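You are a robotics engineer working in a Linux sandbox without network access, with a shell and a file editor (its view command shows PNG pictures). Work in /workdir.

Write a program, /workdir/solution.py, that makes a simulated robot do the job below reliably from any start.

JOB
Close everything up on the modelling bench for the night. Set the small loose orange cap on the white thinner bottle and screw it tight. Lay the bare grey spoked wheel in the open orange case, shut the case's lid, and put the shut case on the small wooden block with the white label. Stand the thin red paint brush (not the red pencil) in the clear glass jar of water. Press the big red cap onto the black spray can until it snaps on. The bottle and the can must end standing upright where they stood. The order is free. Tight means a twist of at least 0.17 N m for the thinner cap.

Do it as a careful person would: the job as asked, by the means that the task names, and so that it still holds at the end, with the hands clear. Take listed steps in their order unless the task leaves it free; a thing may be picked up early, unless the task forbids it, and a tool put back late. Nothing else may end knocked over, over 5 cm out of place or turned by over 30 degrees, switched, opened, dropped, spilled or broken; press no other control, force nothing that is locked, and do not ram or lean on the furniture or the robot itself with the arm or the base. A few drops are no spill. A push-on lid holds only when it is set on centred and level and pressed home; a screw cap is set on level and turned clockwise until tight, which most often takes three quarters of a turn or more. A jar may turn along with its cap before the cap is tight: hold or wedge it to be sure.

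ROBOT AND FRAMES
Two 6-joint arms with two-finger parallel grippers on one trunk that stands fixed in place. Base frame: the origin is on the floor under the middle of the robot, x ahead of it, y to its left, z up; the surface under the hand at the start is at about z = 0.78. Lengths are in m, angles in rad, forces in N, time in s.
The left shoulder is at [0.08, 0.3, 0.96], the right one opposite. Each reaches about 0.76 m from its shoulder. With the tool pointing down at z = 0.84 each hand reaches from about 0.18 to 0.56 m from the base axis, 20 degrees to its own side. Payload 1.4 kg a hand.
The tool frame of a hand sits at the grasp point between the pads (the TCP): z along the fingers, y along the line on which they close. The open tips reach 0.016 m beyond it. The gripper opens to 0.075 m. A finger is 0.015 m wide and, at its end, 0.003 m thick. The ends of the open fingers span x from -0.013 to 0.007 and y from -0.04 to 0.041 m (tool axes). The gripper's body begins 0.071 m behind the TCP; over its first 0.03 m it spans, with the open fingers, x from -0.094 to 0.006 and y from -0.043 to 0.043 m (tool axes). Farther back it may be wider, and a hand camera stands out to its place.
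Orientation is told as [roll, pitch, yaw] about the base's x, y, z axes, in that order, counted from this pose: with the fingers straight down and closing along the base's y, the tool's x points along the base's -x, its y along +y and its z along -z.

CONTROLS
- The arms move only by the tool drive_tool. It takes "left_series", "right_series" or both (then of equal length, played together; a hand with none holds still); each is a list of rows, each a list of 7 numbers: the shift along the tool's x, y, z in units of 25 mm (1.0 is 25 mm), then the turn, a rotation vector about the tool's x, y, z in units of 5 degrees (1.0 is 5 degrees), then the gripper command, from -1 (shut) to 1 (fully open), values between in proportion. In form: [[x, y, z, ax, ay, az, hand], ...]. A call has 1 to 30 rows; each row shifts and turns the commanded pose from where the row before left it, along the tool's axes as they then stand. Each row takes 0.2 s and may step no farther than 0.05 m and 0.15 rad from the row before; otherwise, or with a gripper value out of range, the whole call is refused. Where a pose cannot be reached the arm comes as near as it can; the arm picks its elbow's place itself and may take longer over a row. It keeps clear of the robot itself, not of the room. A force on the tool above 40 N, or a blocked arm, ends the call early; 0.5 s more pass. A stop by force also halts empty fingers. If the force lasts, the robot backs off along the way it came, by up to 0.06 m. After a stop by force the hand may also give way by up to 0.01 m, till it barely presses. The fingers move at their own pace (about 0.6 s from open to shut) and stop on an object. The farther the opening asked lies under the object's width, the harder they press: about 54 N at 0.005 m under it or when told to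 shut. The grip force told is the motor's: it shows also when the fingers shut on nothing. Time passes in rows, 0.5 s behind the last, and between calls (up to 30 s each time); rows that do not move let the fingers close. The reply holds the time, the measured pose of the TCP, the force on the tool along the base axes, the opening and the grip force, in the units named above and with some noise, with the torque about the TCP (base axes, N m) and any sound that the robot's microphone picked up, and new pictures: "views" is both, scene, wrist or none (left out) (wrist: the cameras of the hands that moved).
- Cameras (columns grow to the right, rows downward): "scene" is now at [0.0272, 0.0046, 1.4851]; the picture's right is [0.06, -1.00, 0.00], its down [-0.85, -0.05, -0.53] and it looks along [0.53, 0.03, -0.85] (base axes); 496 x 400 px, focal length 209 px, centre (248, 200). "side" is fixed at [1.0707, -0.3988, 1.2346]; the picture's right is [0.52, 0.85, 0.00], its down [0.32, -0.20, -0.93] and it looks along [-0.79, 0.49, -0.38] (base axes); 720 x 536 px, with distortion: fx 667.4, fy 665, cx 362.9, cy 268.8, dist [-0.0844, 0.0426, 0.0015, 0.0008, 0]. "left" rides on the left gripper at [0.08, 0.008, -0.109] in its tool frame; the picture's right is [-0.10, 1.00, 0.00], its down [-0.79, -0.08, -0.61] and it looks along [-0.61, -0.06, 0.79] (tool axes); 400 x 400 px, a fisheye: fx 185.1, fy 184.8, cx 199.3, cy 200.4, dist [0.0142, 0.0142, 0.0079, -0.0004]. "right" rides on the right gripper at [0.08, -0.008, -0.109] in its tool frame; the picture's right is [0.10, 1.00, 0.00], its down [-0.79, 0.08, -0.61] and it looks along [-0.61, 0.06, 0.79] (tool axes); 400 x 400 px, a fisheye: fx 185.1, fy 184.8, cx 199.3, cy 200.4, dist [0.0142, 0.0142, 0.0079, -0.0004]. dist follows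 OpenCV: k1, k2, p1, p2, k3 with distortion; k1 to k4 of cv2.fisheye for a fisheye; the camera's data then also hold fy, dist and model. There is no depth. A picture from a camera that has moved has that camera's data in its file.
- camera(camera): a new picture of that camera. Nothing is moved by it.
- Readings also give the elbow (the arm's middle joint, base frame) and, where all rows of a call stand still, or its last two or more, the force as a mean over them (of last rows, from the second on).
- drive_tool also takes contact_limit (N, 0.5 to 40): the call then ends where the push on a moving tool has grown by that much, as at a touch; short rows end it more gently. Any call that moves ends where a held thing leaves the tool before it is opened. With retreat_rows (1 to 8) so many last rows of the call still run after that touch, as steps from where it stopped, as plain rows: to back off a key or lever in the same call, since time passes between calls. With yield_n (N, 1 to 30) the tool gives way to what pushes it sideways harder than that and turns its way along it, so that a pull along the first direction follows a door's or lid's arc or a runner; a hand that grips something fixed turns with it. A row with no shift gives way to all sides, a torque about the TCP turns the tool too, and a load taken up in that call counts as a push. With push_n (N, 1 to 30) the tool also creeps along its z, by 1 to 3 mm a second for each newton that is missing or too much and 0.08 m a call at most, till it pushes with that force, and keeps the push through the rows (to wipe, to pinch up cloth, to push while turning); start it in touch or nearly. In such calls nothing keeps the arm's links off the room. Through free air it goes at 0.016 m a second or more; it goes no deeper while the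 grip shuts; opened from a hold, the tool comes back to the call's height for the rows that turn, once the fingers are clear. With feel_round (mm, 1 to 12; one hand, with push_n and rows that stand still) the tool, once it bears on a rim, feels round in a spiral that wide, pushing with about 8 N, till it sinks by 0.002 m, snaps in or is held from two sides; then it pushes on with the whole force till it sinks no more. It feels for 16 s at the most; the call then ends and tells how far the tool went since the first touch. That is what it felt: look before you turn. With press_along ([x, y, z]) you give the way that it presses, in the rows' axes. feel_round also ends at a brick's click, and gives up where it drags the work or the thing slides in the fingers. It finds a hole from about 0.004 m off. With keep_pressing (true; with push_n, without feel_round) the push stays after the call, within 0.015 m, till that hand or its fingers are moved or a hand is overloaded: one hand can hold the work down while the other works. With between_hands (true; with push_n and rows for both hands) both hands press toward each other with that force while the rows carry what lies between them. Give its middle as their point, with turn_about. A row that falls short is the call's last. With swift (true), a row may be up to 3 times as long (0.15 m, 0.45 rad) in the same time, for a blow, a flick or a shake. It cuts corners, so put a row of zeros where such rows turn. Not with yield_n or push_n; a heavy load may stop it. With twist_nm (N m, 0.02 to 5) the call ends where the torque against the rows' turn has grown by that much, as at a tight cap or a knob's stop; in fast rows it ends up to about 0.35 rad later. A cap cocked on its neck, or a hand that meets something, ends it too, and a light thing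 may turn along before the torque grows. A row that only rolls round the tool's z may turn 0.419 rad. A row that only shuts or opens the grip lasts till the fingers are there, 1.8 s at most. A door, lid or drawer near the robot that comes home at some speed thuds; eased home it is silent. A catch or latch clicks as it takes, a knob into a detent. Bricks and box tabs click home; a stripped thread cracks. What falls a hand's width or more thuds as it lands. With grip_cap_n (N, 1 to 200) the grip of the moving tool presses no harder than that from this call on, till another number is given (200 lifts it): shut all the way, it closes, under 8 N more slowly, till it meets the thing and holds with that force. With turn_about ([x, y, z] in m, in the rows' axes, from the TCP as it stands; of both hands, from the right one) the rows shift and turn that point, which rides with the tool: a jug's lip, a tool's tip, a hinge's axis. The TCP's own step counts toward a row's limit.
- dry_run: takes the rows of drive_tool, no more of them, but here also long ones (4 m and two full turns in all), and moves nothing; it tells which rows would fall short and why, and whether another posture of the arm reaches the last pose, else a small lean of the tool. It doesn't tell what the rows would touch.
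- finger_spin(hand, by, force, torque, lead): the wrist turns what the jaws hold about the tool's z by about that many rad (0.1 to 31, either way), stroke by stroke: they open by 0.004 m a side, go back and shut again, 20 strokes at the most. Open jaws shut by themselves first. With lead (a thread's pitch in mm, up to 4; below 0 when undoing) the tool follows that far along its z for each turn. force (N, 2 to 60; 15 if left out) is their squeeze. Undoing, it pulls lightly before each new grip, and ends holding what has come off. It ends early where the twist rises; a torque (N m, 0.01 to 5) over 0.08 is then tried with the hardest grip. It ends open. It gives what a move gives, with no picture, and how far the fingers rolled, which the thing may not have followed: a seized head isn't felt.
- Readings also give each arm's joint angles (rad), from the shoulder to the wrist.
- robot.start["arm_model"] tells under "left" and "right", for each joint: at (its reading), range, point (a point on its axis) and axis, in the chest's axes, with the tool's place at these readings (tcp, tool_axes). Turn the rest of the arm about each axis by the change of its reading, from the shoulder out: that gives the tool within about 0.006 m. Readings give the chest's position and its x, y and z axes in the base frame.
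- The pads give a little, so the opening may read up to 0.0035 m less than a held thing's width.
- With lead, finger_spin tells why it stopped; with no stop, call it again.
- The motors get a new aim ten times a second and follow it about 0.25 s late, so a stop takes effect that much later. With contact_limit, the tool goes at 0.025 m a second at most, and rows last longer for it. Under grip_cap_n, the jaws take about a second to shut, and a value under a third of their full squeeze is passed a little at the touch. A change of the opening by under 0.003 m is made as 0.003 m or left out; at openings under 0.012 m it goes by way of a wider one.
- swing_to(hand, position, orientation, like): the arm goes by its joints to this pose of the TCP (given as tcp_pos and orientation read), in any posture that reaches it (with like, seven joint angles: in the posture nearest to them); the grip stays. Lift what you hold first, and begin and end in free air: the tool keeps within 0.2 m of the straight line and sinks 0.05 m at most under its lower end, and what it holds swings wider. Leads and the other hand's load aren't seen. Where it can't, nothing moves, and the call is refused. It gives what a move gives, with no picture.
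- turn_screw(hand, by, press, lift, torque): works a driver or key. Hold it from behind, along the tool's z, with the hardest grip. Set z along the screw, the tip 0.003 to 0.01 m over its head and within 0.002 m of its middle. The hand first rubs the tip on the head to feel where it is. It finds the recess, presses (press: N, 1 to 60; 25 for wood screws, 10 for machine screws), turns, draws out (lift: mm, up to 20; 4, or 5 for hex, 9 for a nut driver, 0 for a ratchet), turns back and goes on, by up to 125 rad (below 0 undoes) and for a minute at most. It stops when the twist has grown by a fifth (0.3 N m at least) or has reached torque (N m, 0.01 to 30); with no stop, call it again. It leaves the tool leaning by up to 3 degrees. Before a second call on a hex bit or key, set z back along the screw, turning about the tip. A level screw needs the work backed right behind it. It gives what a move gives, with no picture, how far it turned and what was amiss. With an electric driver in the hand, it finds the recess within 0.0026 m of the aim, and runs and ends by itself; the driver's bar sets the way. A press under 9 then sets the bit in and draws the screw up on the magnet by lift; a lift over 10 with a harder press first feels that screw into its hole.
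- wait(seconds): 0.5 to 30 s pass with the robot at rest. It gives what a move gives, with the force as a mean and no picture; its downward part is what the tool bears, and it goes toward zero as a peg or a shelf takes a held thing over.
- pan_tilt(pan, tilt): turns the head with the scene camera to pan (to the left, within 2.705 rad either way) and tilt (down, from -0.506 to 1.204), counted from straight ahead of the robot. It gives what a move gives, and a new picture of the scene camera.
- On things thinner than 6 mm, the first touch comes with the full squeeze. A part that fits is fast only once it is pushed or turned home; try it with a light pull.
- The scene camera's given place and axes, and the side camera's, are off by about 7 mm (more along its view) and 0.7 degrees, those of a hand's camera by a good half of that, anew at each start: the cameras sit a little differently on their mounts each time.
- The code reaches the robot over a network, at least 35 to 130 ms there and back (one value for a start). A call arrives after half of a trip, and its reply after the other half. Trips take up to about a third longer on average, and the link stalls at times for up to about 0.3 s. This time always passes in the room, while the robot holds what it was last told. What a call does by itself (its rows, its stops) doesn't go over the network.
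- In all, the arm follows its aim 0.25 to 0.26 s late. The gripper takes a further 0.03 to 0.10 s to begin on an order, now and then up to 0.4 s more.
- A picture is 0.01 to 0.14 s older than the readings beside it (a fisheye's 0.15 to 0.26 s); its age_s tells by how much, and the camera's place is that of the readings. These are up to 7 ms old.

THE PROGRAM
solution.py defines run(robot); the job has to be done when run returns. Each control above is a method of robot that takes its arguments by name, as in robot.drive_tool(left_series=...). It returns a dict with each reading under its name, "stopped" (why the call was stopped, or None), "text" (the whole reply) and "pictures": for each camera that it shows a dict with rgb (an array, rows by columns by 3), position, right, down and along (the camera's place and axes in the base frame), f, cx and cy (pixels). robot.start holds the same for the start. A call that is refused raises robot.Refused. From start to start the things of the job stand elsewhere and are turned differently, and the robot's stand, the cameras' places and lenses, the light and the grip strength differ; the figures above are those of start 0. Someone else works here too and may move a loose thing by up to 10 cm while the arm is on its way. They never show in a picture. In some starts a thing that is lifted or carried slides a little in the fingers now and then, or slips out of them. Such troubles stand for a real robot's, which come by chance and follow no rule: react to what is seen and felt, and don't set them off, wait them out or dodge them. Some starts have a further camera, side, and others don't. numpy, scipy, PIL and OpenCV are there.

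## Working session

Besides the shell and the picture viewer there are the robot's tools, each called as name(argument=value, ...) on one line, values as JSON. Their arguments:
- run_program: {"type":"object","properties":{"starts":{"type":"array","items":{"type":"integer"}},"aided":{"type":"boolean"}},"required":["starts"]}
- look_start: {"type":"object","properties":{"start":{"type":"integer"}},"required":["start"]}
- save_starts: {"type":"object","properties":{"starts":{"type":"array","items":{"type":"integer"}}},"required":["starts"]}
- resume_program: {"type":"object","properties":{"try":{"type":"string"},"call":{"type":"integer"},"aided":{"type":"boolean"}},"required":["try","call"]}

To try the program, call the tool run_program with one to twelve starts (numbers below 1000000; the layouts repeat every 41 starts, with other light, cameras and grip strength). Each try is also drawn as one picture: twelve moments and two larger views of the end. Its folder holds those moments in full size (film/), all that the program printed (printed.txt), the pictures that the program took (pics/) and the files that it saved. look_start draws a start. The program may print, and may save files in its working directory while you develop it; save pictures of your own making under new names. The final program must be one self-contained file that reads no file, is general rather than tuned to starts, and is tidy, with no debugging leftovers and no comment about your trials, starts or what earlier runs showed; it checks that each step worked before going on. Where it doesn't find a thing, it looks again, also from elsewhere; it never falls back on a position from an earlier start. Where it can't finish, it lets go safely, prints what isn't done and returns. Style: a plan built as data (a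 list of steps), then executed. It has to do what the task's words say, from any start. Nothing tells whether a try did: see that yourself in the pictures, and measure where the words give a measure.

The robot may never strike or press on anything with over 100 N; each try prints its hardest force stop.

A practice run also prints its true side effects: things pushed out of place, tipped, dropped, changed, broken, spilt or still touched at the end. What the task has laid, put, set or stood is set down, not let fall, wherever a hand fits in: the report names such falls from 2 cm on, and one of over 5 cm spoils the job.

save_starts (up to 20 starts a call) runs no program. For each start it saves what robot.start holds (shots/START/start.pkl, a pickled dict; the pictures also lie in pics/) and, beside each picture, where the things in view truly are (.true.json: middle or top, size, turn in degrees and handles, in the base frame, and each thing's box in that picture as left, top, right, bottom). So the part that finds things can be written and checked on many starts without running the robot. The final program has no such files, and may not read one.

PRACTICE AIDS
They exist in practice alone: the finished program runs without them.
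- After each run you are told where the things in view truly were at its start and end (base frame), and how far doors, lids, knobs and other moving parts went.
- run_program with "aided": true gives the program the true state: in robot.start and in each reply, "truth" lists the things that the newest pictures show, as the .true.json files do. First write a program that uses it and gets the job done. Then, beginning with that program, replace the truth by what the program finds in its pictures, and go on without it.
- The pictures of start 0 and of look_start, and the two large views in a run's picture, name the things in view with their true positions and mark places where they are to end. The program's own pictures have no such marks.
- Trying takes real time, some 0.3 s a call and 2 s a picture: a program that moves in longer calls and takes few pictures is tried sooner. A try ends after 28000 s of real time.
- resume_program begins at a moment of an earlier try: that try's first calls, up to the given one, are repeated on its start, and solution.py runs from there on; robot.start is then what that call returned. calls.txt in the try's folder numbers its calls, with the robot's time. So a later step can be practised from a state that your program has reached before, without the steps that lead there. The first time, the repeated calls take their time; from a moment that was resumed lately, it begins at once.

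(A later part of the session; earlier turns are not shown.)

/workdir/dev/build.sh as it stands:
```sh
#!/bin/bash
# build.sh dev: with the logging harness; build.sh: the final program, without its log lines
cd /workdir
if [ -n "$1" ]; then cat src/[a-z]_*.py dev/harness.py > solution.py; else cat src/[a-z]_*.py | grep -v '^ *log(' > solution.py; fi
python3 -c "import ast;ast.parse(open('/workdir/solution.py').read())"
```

```bash
cd /workdir; cat src/d_hand.py
```

```text
# ---------------------------------------------------------------- the hands

OPEN = 0.075
PLAY = np.radians([0.25, 0.55, 0.35, 0.22, 0.25, 0.25])     # by which friction makes each joint trail
CAMERA_BALLS = np.array([(0.083, 0, -0.113, 0.021), (0.05, 0, -0.117, 0.013), (0.025, 0, -0.119, 0.013), (0, 0, -0.12, 0.013)])
STIFFNESS = np.array([80, 80, 80, 10, 10, 10])     # of the joints, in N m per rad
DROOP = np.radians([0, 0.15, 0, 0, 0, 0])


class Trouble(Exception):
    """A step did not go as planned."""


class NoWay(Trouble):
    """The arm has no room or no reach for something."""


def check(holds, complaint):
    if not holds:
        raise Trouble(complaint)


@functools.cache
def gripper_points(width, spacing=0.006):
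    """Points on the edges of the gripper, the fingers first."""
    points = []
    for part in gripper_parts(width)[2:]:
        for a, b in ((0, 4), (1, 5), (2, 6), (3, 7), (0, 2), (1, 3)):
            points.append(np.linspace(part[a], part[b], int(np.linalg.norm(part[a] - part[b]) / spacing / 1.5) + 2)[:-1])
    for part in gripper_parts(width)[:2]:
        points.append(box_edges((part[-1] - part[0]) / 2, 0.02) + part.mean(0))
    return np.unique(np.concatenate(points).round(5), axis=0)


class Hand:
    """One arm with its gripper. Joint angles are as the robot reads them, poses are as they truly are."""

    def __init__(self, robot, side):
        self.robot, self.side = robot, side
        self.sign = 1 if side == "left" else -1
        self.arm = Arm(robot.start, side)
        self.zero, self.base, self.mount = np.zeros(6), np.zeros(3), np.eye(4)
        self.read(robot.start)
        self.rest = self.aim = self.read_joints
        self.parking = self.arm.solve(frame([0.25, 0.58 * self.sign, 1.02], pointing(self.sign, 0.2)))
        self.shunned = []                                        # postures in which the arm was stopped
        self.opening = OPEN
        self.balance = np.ones(3)
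        self.load = None

    def take(self, thing, middle):
        """Note that the fingers hold a thing, whose origin lies so far along their line from their middle."""
        self.load, self.source, self.held_width = thing, thing.T, self.width
        self.hold = inverse(self.pose) @ thing.T
        self.hold[1, 3] = middle
        self.first_hold = self.hold

    def read(self, reply):
        R = Rotation.from_euler("xyz", reply[self.side + "_orientation"]).as_matrix() @ pointing(0)
        self.read_pose = frame(reply[self.side + "_tcp_pos"], R)
        self.read_joints = self.arm.solve(self.read_pose)
        self.width = reply[self.side + "_width"]
        self.force = np.array(reply.get(self.side + "_mean force", reply[self.side + "_force"]))
        self.torque = np.array(reply[self.side + "_torque"])

    @property
    def pose(self):
        return self.pose_at(self.read_joints)

    def pose_at(self, q):
        return shifted(self.arm.forward(q + self.zero), self.base)

    def joints_for(self, T):
        return self.arm.solve(shifted(T, -self.base)) - self.zero

    def slack(self, T):
        return self.arm.slack(self.joints_for(T))

    def balls(self, q):
        """The tool's pose, and the middles and radii of balls that fill the arm and the camera."""
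        T, links = self.arm.links(q + self.zero)
        middles = [links[..., k, :] * (1 - s) + links[..., k + 1, :] * s for k in (0, 1) for s in np.arange(6) / 6]
        middles = np.concatenate([np.stack(middles, -2), links[..., 2:, :], apply(T, CAMERA_BALLS[:, :3])], -2)
        return shifted(T, self.base), middles + self.base, np.r_[[0.04] * 12, 0.047, 0.042, 0.038, CAMERA_BALLS[:, 3]]

    def body(self, q, width, load=None):
        """Middles and radii of balls for the whole arm: its gripper and the points of a load are balls of no size."""
        T, middles, radii = self.balls(q)
        points = np.concatenate([gripper_points(round(width, 3))] + ([] if load is None else [load]))
        return np.concatenate([middles, apply(T, points)], -2), np.r_[radii, np.zeros(len(points))]

    def distance(self, points, q, width):
        """How far points are from this arm in a posture."""
        T, middles, radii = self.balls(q)
        squares = (points ** 2).sum(-1)[..., None] - 2 * points @ middles.T + (middles ** 2).sum(-1)
        room = (np.sqrt(np.abs(squares)) - radii).min(-1)
        local = (points - T[:3, 3]) @ T[:3, :3]
        near = np.linalg.norm(local - [-0.04, 0, -0.06], axis=-1) < 0.2
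        if near.any():
            room[near] = np.min([room[near]] + [Convex(part).distance(local[near]) for part in gripper_parts(width)], 0)
        return room

    def leading(self, path):
        """Aims that take the joints along a path: ahead of them by their play."""
        lead, aims = self.aim + DROOP - self.read_joints, []
        for step, q in zip(np.diff([self.read_joints, *path], axis=0), path):
            lead = np.clip(lead + 2 * step, -PLAY, PLAY)
            aims.append(q + lead - DROOP)
        return aims

    def give(self, q, force, point):
        """By how much the aim must lie beyond a posture for a point of the tool to exert a force."""
        places = apply(self.arm.forward(np.vstack([q, q + 1e-5 * np.eye(6)])), point[None])[:, 0]
        return (places[1:] - places[0]) @ force / 1e-5 / STIFFNESS

    def nudging(self, goal):
        """An aim that pushes the joints that are off their goal and leaves the others slack."""
        lead, miss = self.aim + DROOP - self.read_joints, goal - self.read_joints
        pushed = goal + np.sign(miss) * np.maximum(np.sign(miss) * lead, 0.75 * PLAY)
        eased = self.read_joints + lead - np.clip(0.6 * lead, -0.6 * PLAY, 0.6 * PLAY)
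        return np.where(np.abs(miss) > np.radians(0.08), pushed, eased) - DROOP

    def rows(self, aims):
        """Rows for drive_tool that lead the command through these aims."""
        T = self.arm.forward([self.aim, *aims])
        self.aim = aims[-1]
        D = inverse(T[:-1]) @ T[1:]
        return np.c_[D[:, :3, 3] / 0.025, rotvec(D[:, :3, :3]) / np.radians(5), np.full(len(D), 2 * self.opening / OPEN - 1)].round(6)

    def paced(self, corners, stride=0.035):
        """A path through joint angles, cut into steps that one row can make."""
        path = [self.read_joints]
        for q in corners:
            T = self.arm.forward(np.linspace(path[-1], q, 11))
            need = max(max(d / stride, a / (3.2 * stride)) for d, a in map(gap, T, T[1:]))
            path += list(np.linspace(path[-1], q, int(10 * need) + 2)[1:])
        return np.array(path[1:])

    def straight(self, T, stride=0.012):
        """The path of the joints for a straight move of the tool."""
        distance, angle = gap(self.pose, T)
        path = self.joints_for(between(self.pose, T, int(max(distance, angle / 5) / stride) + 1))
        if self.arm.slack(path).min() < -0.005:
            raise NoWay("the %s arm does not reach there" % self.side)
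        return path


class Rig:
    """The robot with what it knows of the bench."""

    def __init__(self, robot):
        self.robot = robot
        self.hands = [Hand(robot, side) for side in HANDS]
        self.things = job_things()
        self.head_mount, self.head_balance = np.eye(4), np.ones(3)
        self.heard = ""

    def other(self, hand):
        return self.hands[hand is self.hands[0]]

    def note(self, reply):
        self.heard += str(reply.get("heard", ""))
        for hand in self.hands:
            hand.read(reply)
            if hand.load:
                hand.load.T = hand.pose @ hand.hold
        return reply

    def check_loads(self):
        for hand in self.hands:
            if hand.load and hand.width < 0.4 * hand.held_width:
                thing, hand.load = hand.load, None
                thing.T = None
                raise Trouble("the %s has slipped out" % thing.name)

    def command(self, aims, rest=0, views="none", expect="torque grew", **options):
        """Lead the hands' commands through their aims together. Any stop but the expected one is trouble."""
        count = max(map(len, aims.values())) + rest
        ways = {hand: np.array([hand.aim, *way] + [way[-1]] * (count - len(way))) for hand, way in aims.items()}
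        poses = [hand.arm.forward(way) for hand, way in ways.items()]
        cuts = np.max([[int(max(d / 0.042, a / 0.135)) + 1 for d, a in map(gap, T, T[1:])] for T in poses], 0)
        series = {hand.side + "_series": hand.rows(np.vstack([np.linspace(a, b, n + 1)[1:] for a, b, n in zip(way, way[1:], cuts)]))
                  for hand, way in ways.items()}
        count = cuts.sum()
        for part in np.array_split(np.arange(count), -(-count // 30)):
            reply = self.note(self.robot.drive_tool(**{k: rows[part].tolist() for k, rows in series.items()}, **options,
                                                    views=views if part[-1] == count - 1 else "none"))
            short = "".join(reply[key] for key in reply if "out of reach" in key)
            if reply["stopped"] or short:
                for hand in aims:
                    hand.aim = hand.read_joints
                if expect in (reply["stopped"] or "") or not reply["stopped"] and "would meet" not in short and part[-1] == count - 1:
                    break
                for hand in aims:
                    hand.shunned += [] if "left the tool" in str(reply["stopped"]) else [hand.read_joints]
                raise Trouble(reply["stopped"] or short)
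            self.check_loads()
        return reply

    def drive(self, paths, **options):
        """Move hands along paths of their joints."""
        moved = {hand: np.abs(path[-1] - hand.read_joints) > 8 * PLAY for hand, path in paths.items()}
        reply = self.command({hand: hand.leading(path) for hand, path in paths.items()}, **options)
        for hand, path in paths.items():
            if not reply["stopped"]:
                hand.aim = hand.aim + 0.4 * moved[hand] * np.clip(hand.read_joints - path[-1], -2 * PLAY, 2 * PLAY)
        return reply

    def stay(self, hand, rows, **options):
        return self.command({hand: [hand.aim] * rows}, **options)

    def slide(self, hand, T, stride=0.012, **options):
        return self.drive({hand: hand.straight(T, stride)}, **options)

    def settle(self, hand, T, within=0.0012, tries=4):
        """Nudge the tool until it stands where it should."""
        for _ in range(tries):
            distance, angle = gap(hand.pose, T)
            if distance < within and angle < 10 * within:
                break
            if distance > 0.006 or angle > 0.04:
                self.slide(hand, T, rest=1)
            else:
                self.command({hand: [hand.nudging(hand.joints_for(T))]}, rest=1)

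    def press(self, hand, T, point, before, after, rest=2):
        """Let the force with which a point of the tool pushes down at the pose T change slowly."""
        q = hand.joints_for(T)
        forces = np.linspace(before, after, int(abs(after - before) / 4) + 2)[1:]
        return self.command({hand: [q + hand.give(q, -UP * force, point) for force in forces]}, rest=rest, expect="blocked")

    def grip(self, hand, opening, force=200, **options):
        hand.opening = float(np.clip(opening, 0, OPEN))
        return self.stay(hand, 3, grip_cap_n=force, **options)

    # ------------------------------------------------------------ free ways

    def clearances(self, hand, q, width, load=None, ignore=(), floor=BENCH):
        """How far the arm keeps from a level, the other arm, the trunk and each thing (last axis), for each posture."""
        middles, radii = hand.body(q, width, load)
        other = self.other(hand)
        rooms = [middles[..., 2] - floor, other.distance(middles, other.read_joints, other.width) - 0.02,
                 np.where(np.arange(len(radii)) < 9, 1.0, trunk_distance(middles))]
        rooms += [thing.distance(middles) for thing in self.things.values()
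                  if thing.T is not None and thing not in ignore and thing is not hand.load]
        return np.stack([(room - radii).min(-1) for room in rooms], -1)

    def route(self, hand, goal):
        """Corners of a free way in joint space, high over everything that is low."""
        load = apply(hand.hold, hand.load.points[::3]) if hand.load else None

        def room(q):
            return self.clearances(hand, q, max(hand.width, hand.opening), load, floor=BENCH + 0.05)

        here = hand.read_joints
        ends = room(np.array([here, goal]))

        def free(corners):
            stops = np.array([here, *corners])
            way = np.vstack([np.linspace(a, b, int(np.abs(b - a).max() / 0.05) + 3) for a, b in zip(stops, stops[1:])])
            tips = hand.pose_at(way)[:, None, :3, 3]
            need = np.min([end - 0.003 + 0.15 * np.linalg.norm(tips - tips[k], axis=-1) for k, end in zip((0, -1), ends)], 0)
            need = np.minimum(need, 0.03)
            return all((room(way[k::4]) >= need[k::4]).all() for k in range(min(4, len(way))))

        def raised(q, by):
            lifted = q + [0, -by, -0.5 * by, 0.5 * by, 0, 0]
            return np.clip(lifted, hand.arm.limits[:, 0] + 0.1, hand.arm.limits[:, 1] - 0.1)

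        ways = [[goal]]
        for by in (0.1, 0.2, 0.35, 0.5, 0.7):
            ways += [[raised((here + goal) / 2, by), goal], [raised(here, by), raised(goal, by), goal]]
        chance = np.random.default_rng(0)
        for spread in np.linspace(0.1, 0.6, 120):
            ways.append([raised(q + chance.normal(0, spread / 2, 6), spread) for q in (here, goal)] + [goal])
        for corners in ways:
            if hand.arm.slack(np.array(corners)).min() > 0 and free(corners):
                return corners
        raise NoWay("no free way for the %s arm" % hand.side)

    def travel(self, hand, T):
        goal = hand.joints_for(T)
        if hand.arm.slack(goal) < 0:
            raise NoWay("the %s arm does not reach there" % hand.side)
        self.drive({hand: hand.paced(self.route(hand, goal))})

    def park(self, hand):
        if np.abs(hand.read_joints - hand.parking).max() > 0.1:
            self.drive({hand: hand.paced(self.route(hand, hand.parking))})

    # ------------------------------------------------------------ looking

    def wrist_view(self, hand):
        return View(self.stay(hand, 2, views="wrist")["pictures"][hand.side], hand)

    def blockers(self, thing, hand=None):
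        """The shapes that may hide a thing, with their poses."""
        shapes = [(other.looks, other.T) for other in self.things.values() if other is not thing and other.T is not None]
        if hand:
            other = self.other(hand)
            shapes.append(([Convex(part) for part in gripper_parts(other.width)], other.pose))
        return shapes

    def known(self, thing):
        return [other for other in self.things.values() if other.T is not None and other.looks and thing not in (other, other.base)]

    def look(self, hand, *things):
        """Take a picture and bring the poses of these things up to date. Tells whether all of them showed in it."""
        view = self.wrist_view(hand)
        return all([self.follow_load(hand, view) if thing is hand.load else self.follow(thing, view) for thing in things])

    def follow(self, thing, view):
        others = self.blockers(thing, view.hand)
        fit = fit_standing(thing, thing.T, [view], others)
        if fit.length < 40:
            return False
        if fit.support < 0.6 and abs(thing.place[2] - BENCH) < 0.008 and not thing.base:
            area = thing.place[:2] + [[-0.2, -0.2], [0.2, 0.2]]
            fit = Overlay([view], self.known(thing), area).find(thing, others)
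        check(fit.support > 0.5 * thing.plain, "the %s is not where it was" % thing.name)
        thing.T = fit.T
        return True

    def follow_load(self, hand, view):
        """A held thing keeps its first hold, unless the picture clearly shows that it has slid or swung between the pads."""
        thing, guess, axes = hand.load, hand.pose @ hand.first_hold, hand.pose[:3, :3]
        lever = guess[:3, 3] - apply(hand.pose, np.array([[-0.003, 0, 0.01]]))[0]
        fits = []
        for shift, swing in ((0.002, 0.025), (0.006, 0.2)):
            turns = axes * [0.015, swing, 0.015]
            freedom = np.block([[axes * [shift, 0.0015, shift], np.cross(turns.T, lever).T], [np.zeros((3, 3)), turns]])
            fits.append(Fit(thing.looks, guess, freedom, [view], self.blockers(thing)))
        slid = fits[1].support > fits[0].support + 0.1
        fit = fits[int(slid)]
        if fit.length < 25:
            return False
        check(fit.support > 0.4 * thing.plain, "the %s does not sit right in the fingers" % thing.name)
        thing.T, hand.hold = fit.T, inverse(hand.pose) @ fit.T
        if slid:
            hand.first_hold = hand.hold
        return True

    def take_stock(self, views):
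        """Find everything that stands free on the bench. What has been put on a thing goes along with it."""
        free = [thing for thing in self.things.values() if not thing.base]
        earlier = {thing: thing.T for thing in free}
        for thing in free:
            thing.T = None
        for again in (False, True):
            for thing in free:
                if not again or thing.T is None or thing.name in ("red cap", "case", "can"):
                    thing.T = earlier[thing]
                    fit = Overlay(views, self.known(thing)).find(thing, self.blockers(thing))
                    thing.T = fit.T if fit.support > 0.55 * thing.plain else None
        for thing, T in earlier.items():
            riders = [other for other in self.things.values() if other.base is thing and other.looks and other.T is not None]
            if riders and thing.T is None:
                thing.T = T
            for rider in riders:
                rider.T = shifted(rider.T, thing.place - T[:3, 3])

    def line_up(self, hand, goal, things, within=0.002):
        """Bring the tool to a pose that depends on where things are, looking at them from there."""
        self.slide(hand, goal(), 0.008)
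        for _ in range(3):
            self.settle(hand, goal(), 0.6 * within)
            self.look(hand, *things)
            distance, angle = gap(hand.pose, goal())
            check(distance < 0.03 and angle < 0.5, "the %s is not where it was" % things[-1].name)
            if distance < within:
                return
        self.settle(hand, goal(), 0.6 * within)

    def head_view(self):
        view = View(self.note(self.robot.pan_tilt(pan=0.0, tilt=1.0))["pictures"]["scene"])
        view.T, view.balance = view.told @ self.head_mount, self.head_balance
        return view

    def survey(self):
        """Lift both hands, take pictures from many postures and calibrate the arms on them."""
        for height in (0.94, 1.03):
            paths = {}
            for hand in self.hands:
                poses = frame(np.r_[hand.pose[:2, 3], height], pointing(hand.read_joints[0], np.radians(np.arange(0, 60, 3))))
                paths[hand] = hand.paced([hand.joints_for(poses[np.argmax(hand.slack(poses) > 0.05)])])
            self.drive(paths)
        views = []
        for x, y, z, *angles in SURVEY:
            yaw, tilt, sway = np.radians(angles)
            reply = self.drive({h: h.paced([h.joints_for(frame([x, y * h.sign, z], pointing(yaw * h.sign, tilt) @ spin(0, sway * h.sign)))])
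                                for h in self.hands}, rest=3, views="wrist")
            views += [View(reply["pictures"][hand.side], hand) for hand in self.hands]
        self.drive({hand: hand.paced([hand.parking]) for hand in self.hands})
        views.append(self.head_view())
        self.head_mount, agreed = calibrate(self.hands, views)
        for hand in self.hands:
            own = [view for view in views if view.hand is hand]
            hand.balance[:] = white_balance(own)
            for view in own:
                view.mask_gripper()
        self.head_balance[:] = white_balance(views[-1:])
        return views

    def tour(self, chance):
        """Pictures of the bench from postures about those of the survey, as far as there is room for them."""
        views = []
        for hand in self.hands:
            for x, y, z, *angles in np.array(SURVEY[:1] + SURVEY[3:8]) + chance.normal(0, [0.025, 0.025, 0, 10, 3, 3], (6, 6)):
                yaw, tilt, sway = np.radians(angles)
                T = frame([x, y * hand.sign, z + 0.02], pointing(yaw * hand.sign, tilt + 0.15) @ spin(0, sway * hand.sign))
                if hand.slack(T) > 0.03 and self.clearances(hand, hand.joints_for(T), hand.width).min() > 0.025:
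                    with contextlib.suppress(NoWay):
                        self.travel(hand, T)
                        views.append(self.wrist_view(hand))
            self.park(hand)
        return views + [self.head_view()]


# Postures of the left hand for the survey (x, y, z, yaw, tilt, sway); the right hand mirrors them.
SURVEY = [(0.36, 0.32, 1.02, 0, 8, 0), (0.30, 0.45, 1.02, 25, 5, 0), (0.30, 0.30, 1.02, 60, 0, 0),
          (0.30, 0.30, 1.03, 0, 30, 0), (0.45, 0.30, 1.03, 0, 20, -25), (0.50, 0.25, 1.05, -15, 35, 0),
          (0.42, 0.20, 1.04, -45, 25, 0), (0.33, 0.18, 1.02, -90, 0, -10), (0.27, 0.20, 1.00, -20, 0, 0)]
```

```bash
cd /workdir; dev/build.sh dev; cat src/f_plan.py; cat dev/harness.py
```

```text
# ---------------------------------------------------------------- the plan

def sits_on(name, base_name, height, within):
    """A check, from a viewpoint of its own, that a thing still sits on another."""
    def verify(rig):
        thing, base = rig.things[name], rig.things[base_name]
        inspect(rig, thing.place, thing, base)
        check(np.linalg.norm(thing.place - base.place - height * UP) < within, "the %s is not on the %s" % (name, base_name))
    return verify


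Step = collections.namedtuple("Step", "what action things after verify")

PLAN = [
    Step("set the orange cap on the bottle", set_thinner_cap, ("orange cap", "bottle"), None, sits_on("orange cap", "bottle", 0.106, 0.012)),
    Step("lay the wheel in the case", lay_wheel, ("wheel", "case"), None, None),
    Step("shut the case", shut_case, ("case",), lay_wheel, None),
    Step("put the case on the block", put_case, ("case", "block"), shut_case, sits_on("case", "block", 0.018, 0.025)),
    Step("screw the orange cap tight", screw_thinner_cap, ("bottle",), set_thinner_cap, None),
    Step("press the red cap onto the can", cap_can, ("red cap", "can"), None, sits_on("red cap", "can", 0.148, 0.012)),
    Step("stand the brush in the jar", stand_brush, ("brush", "jar"), None, see_brush_standing),
]
ATTEMPTS = 5


def withdraw(rig, hand):
    """Move the hand a little way off whatever it is at: upward if it can, else back along the fingers."""
    for rise, back in ((0.05, 0), (0.04, 0.03), (0.02, 0.04), (0.02, 0), (0, 0.03)):
        with contextlib.suppress(NoWay):
            return rig.slide(hand, shifted(hand.pose @ frame([0, 0, -back]), UP * rise), 0.008)


def put_back(rig, hand):
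    """Set the held thing down where it lay, or on a free spot near there."""
    thing = hand.load
    poses, costs = spots_around(hand.source[:3, 3])
    carry = Carry(thing, [], hand.held_width + 0.015, lambda: column(np.concatenate([hand.source[None], poses]), 0.03),
                  costs=np.r_[0, costs + 0.5], width=hand.held_width)
    carry.hand = hand
    _, carry.way = carry.best_goal(rig, hand, inverse(hand.hold))
    check(carry.way is not None, "no place for the " + thing.name)
    rig.travel(hand, carry.tool(carry.goal(-1)))
    carry.set_down(rig)
    release(rig, hand, carry.opening, 0.03)


def clear_hands(rig):
    """After trouble: put down what is held, let go, and take both hands out of the way."""
    for hand in rig.hands[::-1]:
        for _ in range(4):
            with contextlib.suppress(Trouble, rig.robot.Refused):
                if np.abs(hand.read_joints - hand.parking).max() < 0.1 and not hand.load:
                    break
                rig.stay(hand, 2)
                if not hand.load:
                    rig.grip(hand, max(hand.opening, hand.width + 0.015))
                withdraw(rig, hand)
                if hand.load:
                    put_back(rig, hand)
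                rig.park(hand)


def undo(rig, done, step):
    """Count a step, and those that rest on it, as not done."""
    done.discard(step.action)
    if len(step.things) > 1:
        rig.things[step.things[0]].base = None
    for later in PLAN:
        if later.after is step.action:
            done.discard(later.action)


def run(robot):
    rig, chance = Rig(robot), np.random.default_rng(0)
    done, verified, failures = set(), set(), collections.Counter()
    rig.take_stock(rig.survey())
    while True:
        ready = [step for step in PLAN if step.action not in done and step.after in done | {None} and failures[step] < ATTEMPTS]
        unchecked = [step for step in PLAN if step.action in done - verified and step.verify]
        if not ready and not unchecked:
            break
        step = min(ready, key=lambda step: failures[step] // 2) if ready else unchecked[0]
        try:
            for name in step.things:
                check(rig.things[name].T is not None, "the %s is not to be seen" % name)
            log('=====', step.what, 'verify' if not ready else '')
            if ready:
                verified.clear()
                step.action(rig)
                done.add(step.action)
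            else:
                step.verify(rig)
                verified.add(step.action)
            for hand in rig.hands:
                rig.park(hand)
        except (Trouble, robot.Refused) as trouble:
            print("%s: %s" % (step.what, trouble))
            log('TROUBLE', trouble)
            failures[step] += 1
            if not (ready and step.action in done):
                undo(rig, done, step)
            clear_hands(rig)
            with contextlib.suppress(Trouble, robot.Refused):
                rig.take_stock(rig.tour(chance))
    for step in PLAN:
        if step.action not in done:
            print("Not done:", step.what)


# ================================================================ DEV HARNESS
import pickle, time, os, re, sys
np.set_printoptions(precision=2, suppress=True, linewidth=200)
LOGF = None; ROBOT = None
def log(*a):
    print(*a, file=LOGF, flush=True)
class Proxy:
    def __init__(s, robot):
        global LOGF, ROBOT
        LOGF = open('log.txt', 'w'); ROBOT = s
        s.r = robot; s.start = robot.start; s.Refused = robot.Refused; s.n = 0; s.truth = {}; s.last = robot.start
        s.note(robot.start); s.pk = open('calls.pkl', 'wb'); s.tag = ''
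        pickle.dump(('start', {}, robot.start, ''), s.pk)
    def note(s, r):
        for t in r.get('truth', []) or []: s.truth[t['name']] = t
    def __getattr__(s, name):
        f = getattr(s.r, name)
        def call(**k):
            s.n += 1
            r = f(**k); s.note(r)
            hs = [h for h in HANDS if h + '_series' in k or k.get('hand') == h]
            txt = ' '.join('%s n%d p%s F%s w%.1f g%.0f' % (h[0], len(k.get(h + '_series', [])), np.round(np.array(r[h + '_tcp_pos']) * 1e3).astype(int), np.round(r.get(h + '_mean force', r[h + '_force'])).astype(int), r[h + '_width'] * 1e3, r[h + '_finger_force']) for h in hs)
            extra = ' '.join(str(b)[:90] for a, b in r.items() if 'reach' in a or a == 'heard')
            log('  #%d t%.0f %s' % (s.n, r.get('t', 0), name if name != 'drive_tool' else ''), txt, 'STOP ' + re.sub(r'stopped in | hand|the commanded pose is now the measured one', '', str(r['stopped'])) if r.get('stopped') else '', extra, 'pic' * bool(r.get('pictures')))
            pickle.dump((name, k, r, s.tag), s.pk); s.pk.flush()
            if s.n > 1100: raise RuntimeError('too many calls')
            return r
        return call
NAMES = {'bottle': 'thinner bottle', 'orange cap': 'thinner cap', 'can': 'spray can', 'red cap': 'lid', 'wheel': 'grey spoked wheel', 'case': 'orange parts case', 'block': 'wooden display base', 'jar': 'rinsing jar', 'brush': 'red paint brush'}
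def err(t):
    d = ROBOT.truth.get(NAMES[t.name])
    if t.T is None: return '%s NONE' % t.name
    if d is None: return '%s at %s' % (t.name, (t.place * 1e3).round().astype(int))
    mid = {'case': 0.024, 'jar': 0.078, 'brush': 0.005}.get(t.name, t.points[:, 2].max()) / 2
    e = (t.place + mid * t.T[:3, 2] - d['centre']) * 1e3
    yaw = '' if t.round else ' yaw%.0f' % np.degrees(wrap(np.arctan2(t.T[1, 0], t.T[0, 0]) - np.radians(d['yaw'])))
    return '%s e%s%s tilt%.0f/%s' % (t.name, e.round().astype(int), yaw, np.degrees(np.arccos(min(t.T[2, 2], 1))), d.get('tilt'))
FITS = []
_fit = Fit.__init__
def fit_init(self, *a, **k):
    _fit(self, *a, **k); FITS.append(self)
Fit.__init__ = fit_init
def state(rig):
    return dict(things={n: (t.T, t.base.name if t.base else None) for n, t in rig.things.items()}, lid=rig.things['lid'].angle,
                hands=[(h.load.name, h.hold, h.first_hold) if h.load else None for h in rig.hands])
def logged(name):
    f = getattr(Rig, name)
    def g(rig, a, view):
        t = a.load if name == 'follow_load' else a
        FITS.clear(); before = t.T; st = state(rig)
        pickle.dump(('follow', dict(thing=t.name, n=ROBOT.n, side=view.hand.side), st, name), ROBOT.pk)
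        try:
            return f(rig, a, view)
        finally:
            log('      =', 'held' * (name != 'follow'), err(t), 'sup', *['%.2f/%d' % (x.support, x.length) for x in FITS[:1] + sorted(FITS[1:], key=lambda x: -x.support)[:1]], 'moved %.0f' % (gap(before, t.T)[0] * 1e3) if gap(before, t.T)[0] > 0.006 else '')
    setattr(Rig, name, g)
logged('follow'); logged('follow_load')
_stock, _survey, _run = Rig.take_stock, Rig.survey, run
def take_stock(rig, views):
    t0 = time.process_time(); _stock(rig, views)
    log('STOCK %d views %.0fs' % (len(views), time.process_time() - t0), *[re.sub(r' tilt0/0| +', ' ', err(t)) for t in rig.things.values() if t.looks], sep='|')
def survey(rig):
    ROBOT.tag = 'survey'; v = _survey(rig); ROBOT.tag = ''
    pickle.dump(dict({h.side: (h.zero, h.base, h.mount, h.balance) for h in rig.hands}, head=rig.head_mount, head_balance=rig.head_balance), open('cal.pkl', 'wb'))
    return v
Rig.take_stock, Rig.survey = take_stock, survey
def run(robot):
    try:
        _run(Proxy(robot))
    except Exception:
        import traceback; log('CRASH', traceback.format_exc()[-900:]); print('crash')
    log('END cpu %.0f' % time.process_time())
```

run_program(starts=[0,6,15,22], aided=true)

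```text
start 0: the program ran to its end; ended at 30 s after 13 calls; force stops 0; side effects: none; picture: runs/022_start0/film.png
truly, at the start (base frame, m): thinner bottle middle [0.43, -0.235, 0.838], turned -108.0 degrees; grey spoked wheel middle [0.316, -0.145, 0.787], turned 50.0 degrees; parts case top [0.351, -0.018, 0.782], turned 118.0 degrees; parts case lid middle [0.314, -0.037, 0.839], turned to 100.0 degrees (shut 0.0, open 115.0); orange parts case middle [0.351, -0.018, 0.792], turned 118.0 degrees; wooden display base middle [0.512, -0.01, 0.789], turned 168.0 degrees; red paint brush middle [0.327, 0.291, 0.783], turned 131.0 degrees; rinsing jar middle [0.679, 0.144, 0.822], turned -11.0 degrees; spray can middle [0.538, 0.139, 0.869], turned 18.0 degrees; thinner cap middle [0.51, -0.22, 0.787], turned -90.0 degrees; lid middle [0.55, 0.26, 0.806], turned -90.0 degrees; timer dial middle [0.625, -0.335, 0.828], turned to 0.0 degrees (shut 0.0, open 355.0); kitchen timer middle [0.625, -0.335, 0.797], turned -90.0 degrees; steel parts dish middle [0.645, -0.455, 0.801], turned -90.0 degrees; black computer mouse middle [0.68, -0.219, 0.801], turned -87.0 degrees; left mouse button middle [0.703, -0.2, 0.81], turned to -0.0 degrees (shut 0.0, open 2.0)
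truly, at the end (base frame, m): thinner bottle middle [0.43, -0.235, 0.838], turned -108.0 degrees; grey spoked wheel middle [0.316, -0.145, 0.787], turned 50.0 degrees; parts case top [0.351, -0.018, 0.782], turned 118.0 degrees; parts case lid middle [0.314, -0.037, 0.839], turned to 100.0 degrees (shut 0.0, open 115.0); orange parts case middle [0.351, -0.018, 0.792], turned 118.0 degrees; wooden display base middle [0.512, -0.01, 0.789], turned 168.0 degrees; red paint brush middle [0.327, 0.291, 0.783], turned 131.0 degrees; rinsing jar middle [0.679, 0.144, 0.822], turned -11.0 degrees; spray can middle [0.538, 0.139, 0.869], turned 18.0 degrees; instruction sheet middle [0.41, -0.62, 0.78], its own corners [[0.317, -0.775, 0.78], [0.524, -0.76, 0.78], [0.503, -0.465, 0.78], [0.296, -0.48, 0.781]], 100% lying open; tweezer leg middle [0.587, -0.659, 0.784], turned to -0.0 degrees (shut 0.0, open 6.0); wooden stirrer middle [0.607, 0.605, 0.781], turned -88.0 degrees
truly, parts that move: parts case lid turns from 0 (shut) to 115 (open) degrees: 100 at the start, 100 to 100 on the way, 100 at the end; timer dial turns from 0 (shut) to 355 (open) degrees: 0 at the start, 0 to 0 on the way, 0 at the end; left mouse button turns from 0 (shut) to 2 (open) degrees: -0 at the start, -0 to -0 on the way, -0 at the end; right mouse button turns from 0 (shut) to 2 (open) degrees: -0 at the start, -0 to -0 on the way, -0 at the end; tweezer leg turns from 0 (shut) to 6 (open) degrees: -0 at the start, -0 to -0 on the way, -0 at the end
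crash

start 6: the program ran to its end; ended at 31 s after 13 calls; force stops 0; side effects: none; picture: runs/022_start6/film.png
truly, at the start (base frame, m): thinner bottle middle [0.408, -0.1, 0.838], turned 137.0 degrees; grey spoked wheel middle [0.282, -0.145, 0.787], turned -119.0 degrees; parts case top [0.376, 0.034, 0.782], turned 88.0 degrees; parts case lid middle [0.335, 0.036, 0.839], turned to 100.0 degrees (shut 0.0, open 115.0); orange parts case middle [0.376, 0.034, 0.792], turned 88.0 degrees; wooden display base middle [0.525, -0.04, 0.789], turned 0.0 degrees; red paint brush middle [0.313, 0.273, 0.783], turned -164.0 degrees; rinsing jar middle [0.63, 0.039, 0.822], turned 19.0 degrees; spray can middle [0.461, 0.081, 0.869], turned -91.0 degrees; thinner cap middle [0.46, -0.27, 0.787], turned -90.0 degrees; lid middle [0.5, 0.21, 0.806], turned -90.0 degrees; timer dial middle [0.575, -0.385, 0.828], turned to 0.0 degrees (shut 0.0, open 355.0); kitchen timer middle [0.575, -0.385, 0.797], turned -90.0 degrees; black computer mouse middle [0.63, -0.269, 0.801], turned -87.0 degrees; steel parts dish middle [0.595, -0.505, 0.801], turned -90.0 degrees; wooden stirrer middle [0.557, 0.555, 0.781], turned -88.0 degrees
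truly, at the end (base frame, m): thinner bottle middle [0.408, -0.1, 0.838], turned 137.0 degrees; grey spoked wheel middle [0.282, -0.145, 0.787], turned -119.0 degrees; parts case top [0.376, 0.034, 0.782], turned 88.0 degrees; parts case lid middle [0.335, 0.036, 0.839], turned to 100.0 degrees (shut 0.0, open 115.0); orange parts case middle [0.376, 0.034, 0.792], turned 88.0 degrees; wooden display base middle [0.525, -0.04, 0.789], turned 0.0 degrees; red paint brush middle [0.313, 0.273, 0.783], turned -164.0 degrees; rinsing jar middle [0.63, 0.039, 0.822], turned 19.0 degrees; spray can middle [0.461, 0.081, 0.869], turned -91.0 degrees; instruction sheet middle [0.36, -0.67, 0.78], its own corners [[0.267, -0.825, 0.78], [0.474, -0.81, 0.78], [0.453, -0.515, 0.78], [0.246, -0.53, 0.781]], 100% lying open; wooden stirrer middle [0.557, 0.555, 0.781], turned -88.0 degrees; yellow paint brush middle [0.592, 0.541, 0.782], turned -96.0 degrees; steel parts dish middle [0.595, -0.505, 0.801], turned -90.0 degrees; pencil middle [0.6, -0.625, 0.784], turned -2.0 degrees; timer dial middle [0.575, -0.385, 0.828], turned to 0.0 degrees (shut 0.0, open 355.0); thinner cap middle [0.46, -0.27, 0.787], turned -90.0 degrees
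truly, parts that move: parts case lid turns from 0 (shut) to 115 (open) degrees: 100 at the start, 100 to 100 on the way, 100 at the end; timer dial turns from 0 (shut) to 355 (open) degrees: 0 at the start, 0 to 0 on the way, 0 at the end; left mouse button turns from 0 (shut) to 2 (open) degrees: -0 at the start, -0 to -0 on the way, -0 at the end; right mouse button turns from 0 (shut) to 2 (open) degrees: -0 at the start, -0 to -0 on the way, -0 at the end; tweezer leg turns from 0 (shut) to 6 (open) degrees: -0 at the start, -0 to -0 on the way, -0 at the end
crash

start 15: the program ran to its end; ended at 30 s after 13 calls; force stops 0; side effects: none; picture: runs/022_start15/film.png
truly, at the start (base frame, m): thinner bottle middle [0.394, -0.104, 0.838], turned -180.0 degrees; grey spoked wheel middle [0.259, -0.25, 0.787], turned -101.0 degrees; parts case top [0.238, 0.108, 0.782], turned 57.0 degrees; parts case lid middle [0.203, 0.13, 0.839], turned to 100.0 degrees (shut 0.0, open 115.0); orange parts case middle [0.238, 0.108, 0.792], turned 57.0 degrees; wooden display base middle [0.407, 0.025, 0.789], turned -94.0 degrees; red paint brush middle [0.315, 0.298, 0.783], turned 71.0 degrees; rinsing jar middle [0.589, 0.072, 0.822], turned 32.0 degrees; spray can middle [0.377, 0.158, 0.869], turned -104.0 degrees; lid middle [0.45, 0.26, 0.806], turned -90.0 degrees; thinner cap middle [0.41, -0.22, 0.787], turned -90.0 degrees; timer dial middle [0.525, -0.335, 0.828], turned to 0.0 degrees (shut 0.0, open 355.0); kitchen timer middle [0.525, -0.335, 0.797], turned -90.0 degrees; black computer mouse middle [0.58, -0.219, 0.801], turned -87.0 degrees; right mouse button middle [0.606, -0.235, 0.81], turned to -0.0 degrees (shut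 0.0, open 2.0); steel parts dish middle [0.545, -0.455, 0.801], turned -90.0 degrees
truly, at the end (base frame, m): thinner bottle middle [0.394, -0.104, 0.838], turned -180.0 degrees; grey spoked wheel middle [0.259, -0.25, 0.787], turned -101.0 degrees; parts case top [0.238, 0.108, 0.782], turned 57.0 degrees; parts case lid middle [0.203, 0.13, 0.839], turned to 100.0 degrees (shut 0.0, open 115.0); orange parts case middle [0.238, 0.108, 0.792], turned 57.0 degrees; wooden display base middle [0.407, 0.025, 0.789], turned -94.0 degrees; red paint brush middle [0.315, 0.298, 0.783], turned 71.0 degrees; rinsing jar middle [0.589, 0.072, 0.822], turned 32.0 degrees; spray can middle [0.377, 0.158, 0.869], turned -104.0 degrees; instruction sheet middle [0.31, -0.62, 0.78], its own corners [[0.217, -0.775, 0.78], [0.424, -0.76, 0.78], [0.403, -0.465, 0.78], [0.196, -0.48, 0.781]], 100% lying open; tweezer leg middle [0.487, -0.659, 0.784], turned to -0.0 degrees (shut 0.0, open 6.0); wooden stirrer middle [0.507, 0.605, 0.781], turned -88.0 degrees; yellow paint brush middle [0.542, 0.591, 0.782], turned -96.0 degrees; pencil middle [0.55, -0.575, 0.784], turned -2.0 degrees; steel parts dish middle [0.545, -0.455, 0.801], turned -90.0 degrees; blue paint brush middle [0.581, 0.615, 0.783], turned -85.0 degrees
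truly, parts that move: parts case lid turns from 0 (shut) to 115 (open) degrees: 100 at the start, 100 to 100 on the way, 100 at the end; timer dial turns from 0 (shut) to 355 (open) degrees: 0 at the start, 0 to 0 on the way, 0 at the end; right mouse button turns from 0 (shut) to 2 (open) degrees: -0 at the start, -0 to -0 on the way, -0 at the end; left mouse button turns from 0 (shut) to 2 (open) degrees: -0 at the start, -0 to -0 on the way, -0 at the end; scroll wheel turns from 0 (shut) to 360 (open) degrees: 0 at the start, 0 to 0 on the way, 0 at the end; tweezer leg turns from 0 (shut) to 6 (open) degrees: -0 at the start, -0 to -0 on the way, -0 at the end
crash

start 22: the program ran to its end; ended at 31 s after 13 calls; force stops 0; side effects: none; picture: runs/022_start22/film.png
truly, at the start (base frame, m): thinner bottle middle [0.382, -0.255, 0.838], turned 83.0 degrees; grey spoked wheel middle [0.288, -0.145, 0.787], turned -129.0 degrees; parts case top [0.381, -0.035, 0.782], turned 145.0 degrees; parts case lid middle [0.358, -0.069, 0.839], turned to 100.0 degrees (shut 0.0, open 115.0); orange parts case middle [0.381, -0.035, 0.792], turned 145.0 degrees; wooden display base middle [0.514, 0.01, 0.789], turned -168.0 degrees; red paint brush middle [0.313, 0.175, 0.783], turned 13.0 degrees; rinsing jar middle [0.649, 0.132, 0.822], turned 162.0 degrees; spray can middle [0.463, 0.141, 0.869], turned -179.0 degrees; lid middle [0.5, 0.26, 0.806], turned -90.0 degrees; thinner cap middle [0.46, -0.22, 0.787], turned -90.0 degrees; timer dial middle [0.575, -0.335, 0.828], turned to 0.0 degrees (shut 0.0, open 355.0); kitchen timer middle [0.575, -0.335, 0.797], turned -90.0 degrees; narrow sprue middle [0.698, 0.257, 0.787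], turned -90.0 degrees; steel parts dish middle [0.595, -0.455, 0.801], turned -90.0 degrees; instruction sheet middle [0.36, -0.62, 0.78], its own corners [[0.267, -0.775, 0.78], [0.474, -0.76, 0.78], [0.453, -0.465, 0.78], [0.246, -0.48, 0.781]], 100% lying open
truly, at the end (base frame, m): thinner bottle middle [0.382, -0.255, 0.838], turned 83.0 degrees; grey spoked wheel middle [0.288, -0.145, 0.787], turned -129.0 degrees; parts case top [0.381, -0.035, 0.782], turned 145.0 degrees; parts case lid middle [0.358, -0.069, 0.839], turned to 100.0 degrees (shut 0.0, open 115.0); orange parts case middle [0.381, -0.035, 0.792], turned 145.0 degrees; wooden display base middle [0.514, 0.01, 0.789], turned -168.0 degrees; red paint brush middle [0.313, 0.175, 0.783], turned 13.0 degrees; rinsing jar middle [0.649, 0.132, 0.822], turned 162.0 degrees; spray can middle [0.463, 0.141, 0.869], turned -179.0 degrees; instruction sheet middle [0.36, -0.62, 0.78], its own corners [[0.267, -0.775, 0.78], [0.474, -0.76, 0.78], [0.453, -0.465, 0.78], [0.246, -0.48, 0.781]], 100% lying open; tweezer leg middle [0.537, -0.659, 0.784], turned to -0.0 degrees (shut 0.0, open 6.0); wooden stirrer middle [0.557, 0.605, 0.781], turned -88.0 degrees; pencil middle [0.6, -0.575, 0.784], turned -2.0 degrees; yellow paint brush middle [0.592, 0.591, 0.782], turned -96.0 degrees; steel parts dish middle [0.595, -0.455, 0.801], turned -90.0 degrees; timer dial middle [0.575, -0.335, 0.828], turned to 0.0 degrees (shut 0.0, open 355.0)
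truly, parts that move: parts case lid turns from 0 (shut) to 115 (open) degrees: 100 at the start, 100 to 100 on the way, 100 at the end; timer dial turns from 0 (shut) to 355 (open) degrees: 0 at the start, 0 to 0 on the way, 0 at the end; lamp head turns from -25 (shut) to 45 (open) degrees: 0 at the start, 0 to 0 on the way, 0 at the end; right mouse button turns from 0 (shut) to 2 (open) degrees: -0 at the start, -0 to -0 on the way, -0 at the end; left mouse button turns from 0 (shut) to 2 (open) degrees: -0 at the start, -0 to -0 on the way, -0 at the end; tweezer leg turns from 0 (shut) to 6 (open) degrees: -0 at the start, -0 to -0 on the way, -0 at the end
crash
```

```bash
cd /workdir; tail -20 runs/022_start0/log.txt
```

```text
  #7 t14  l n8 p[ 449  299 1028] F[-5  2 -3] w75.0 g0 r n8 p[ 450 -300 1027] F[-5 -2 -3] w75.0 g0   pic
  #8 t16  l n10 p[ 500  250 1049] F[ 5 -1  3] w75.0 g0 r n10 p[ 500 -250 1048] F[2 1 1] w75.0 g0   pic
  #9 t19  l n8 p[ 421  201 1040] F[ 5 -1  2] w75.0 g0 r n8 p[ 420 -201 1041] F[5 0 2] w75.0 g0   pic
  #10 t22  l n12 p[ 331  180 1020] F[ 3 -2  2] w75.0 g0 r n12 p[ 330 -180 1020] F[4 2 2] w75.0 g0   pic
  #11 t25  l n15 p[ 269  200 1001] F[ 3 -2  2] w75.0 g0 r n15 p[ 270 -199 1002] F[2 1 1] w75.0 g0   pic
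  #12 t29  l n14 p[ 250  580 1022] F[-4 -6 -4] w75.0 g0 r n14 p[ 248 -581 1019] F[-3  6 -5] w75.0 g0   
  #13 t30 pan_tilt    pic
CRASH Traceback (most recent call last):
  File "solution.py", line 1840, in run
    _run(Proxy(robot))
    ~~~~^^^^^^^^^^^^^^
  File "solution.py", line 1738, in run
    rig.take_stock(rig.survey())
    ~~~~~~~~~~~~~~^^^^^^^^^^^^^^
  File "solution.py", line 1832, in take_stock
    log('STOCK %d views %.0fs' % (len(views), time.process_time() - t0), *[re.sub(r' tilt0/0| +', ' ', err(t)) for t in rig.things.values() if t.looks], sep='|')
    ~~~^^^^^^^^^^^^^^^^^^^^^^^^^^^^^^^^^^^^^^^^^^^^^^^^^^^^^^^^^^^^^^^^^^^^^^^^^^^^^^^^^^^^^^^^^^^^^^^^^^^^^^^^^^^^^^^^^^^^^^^^^^^^^^^^^^^^^^^^^^^^^^^^^^^^^^^^^^
TypeError: log() got an unexpected keyword argument 'sep'

END cpu 43
```

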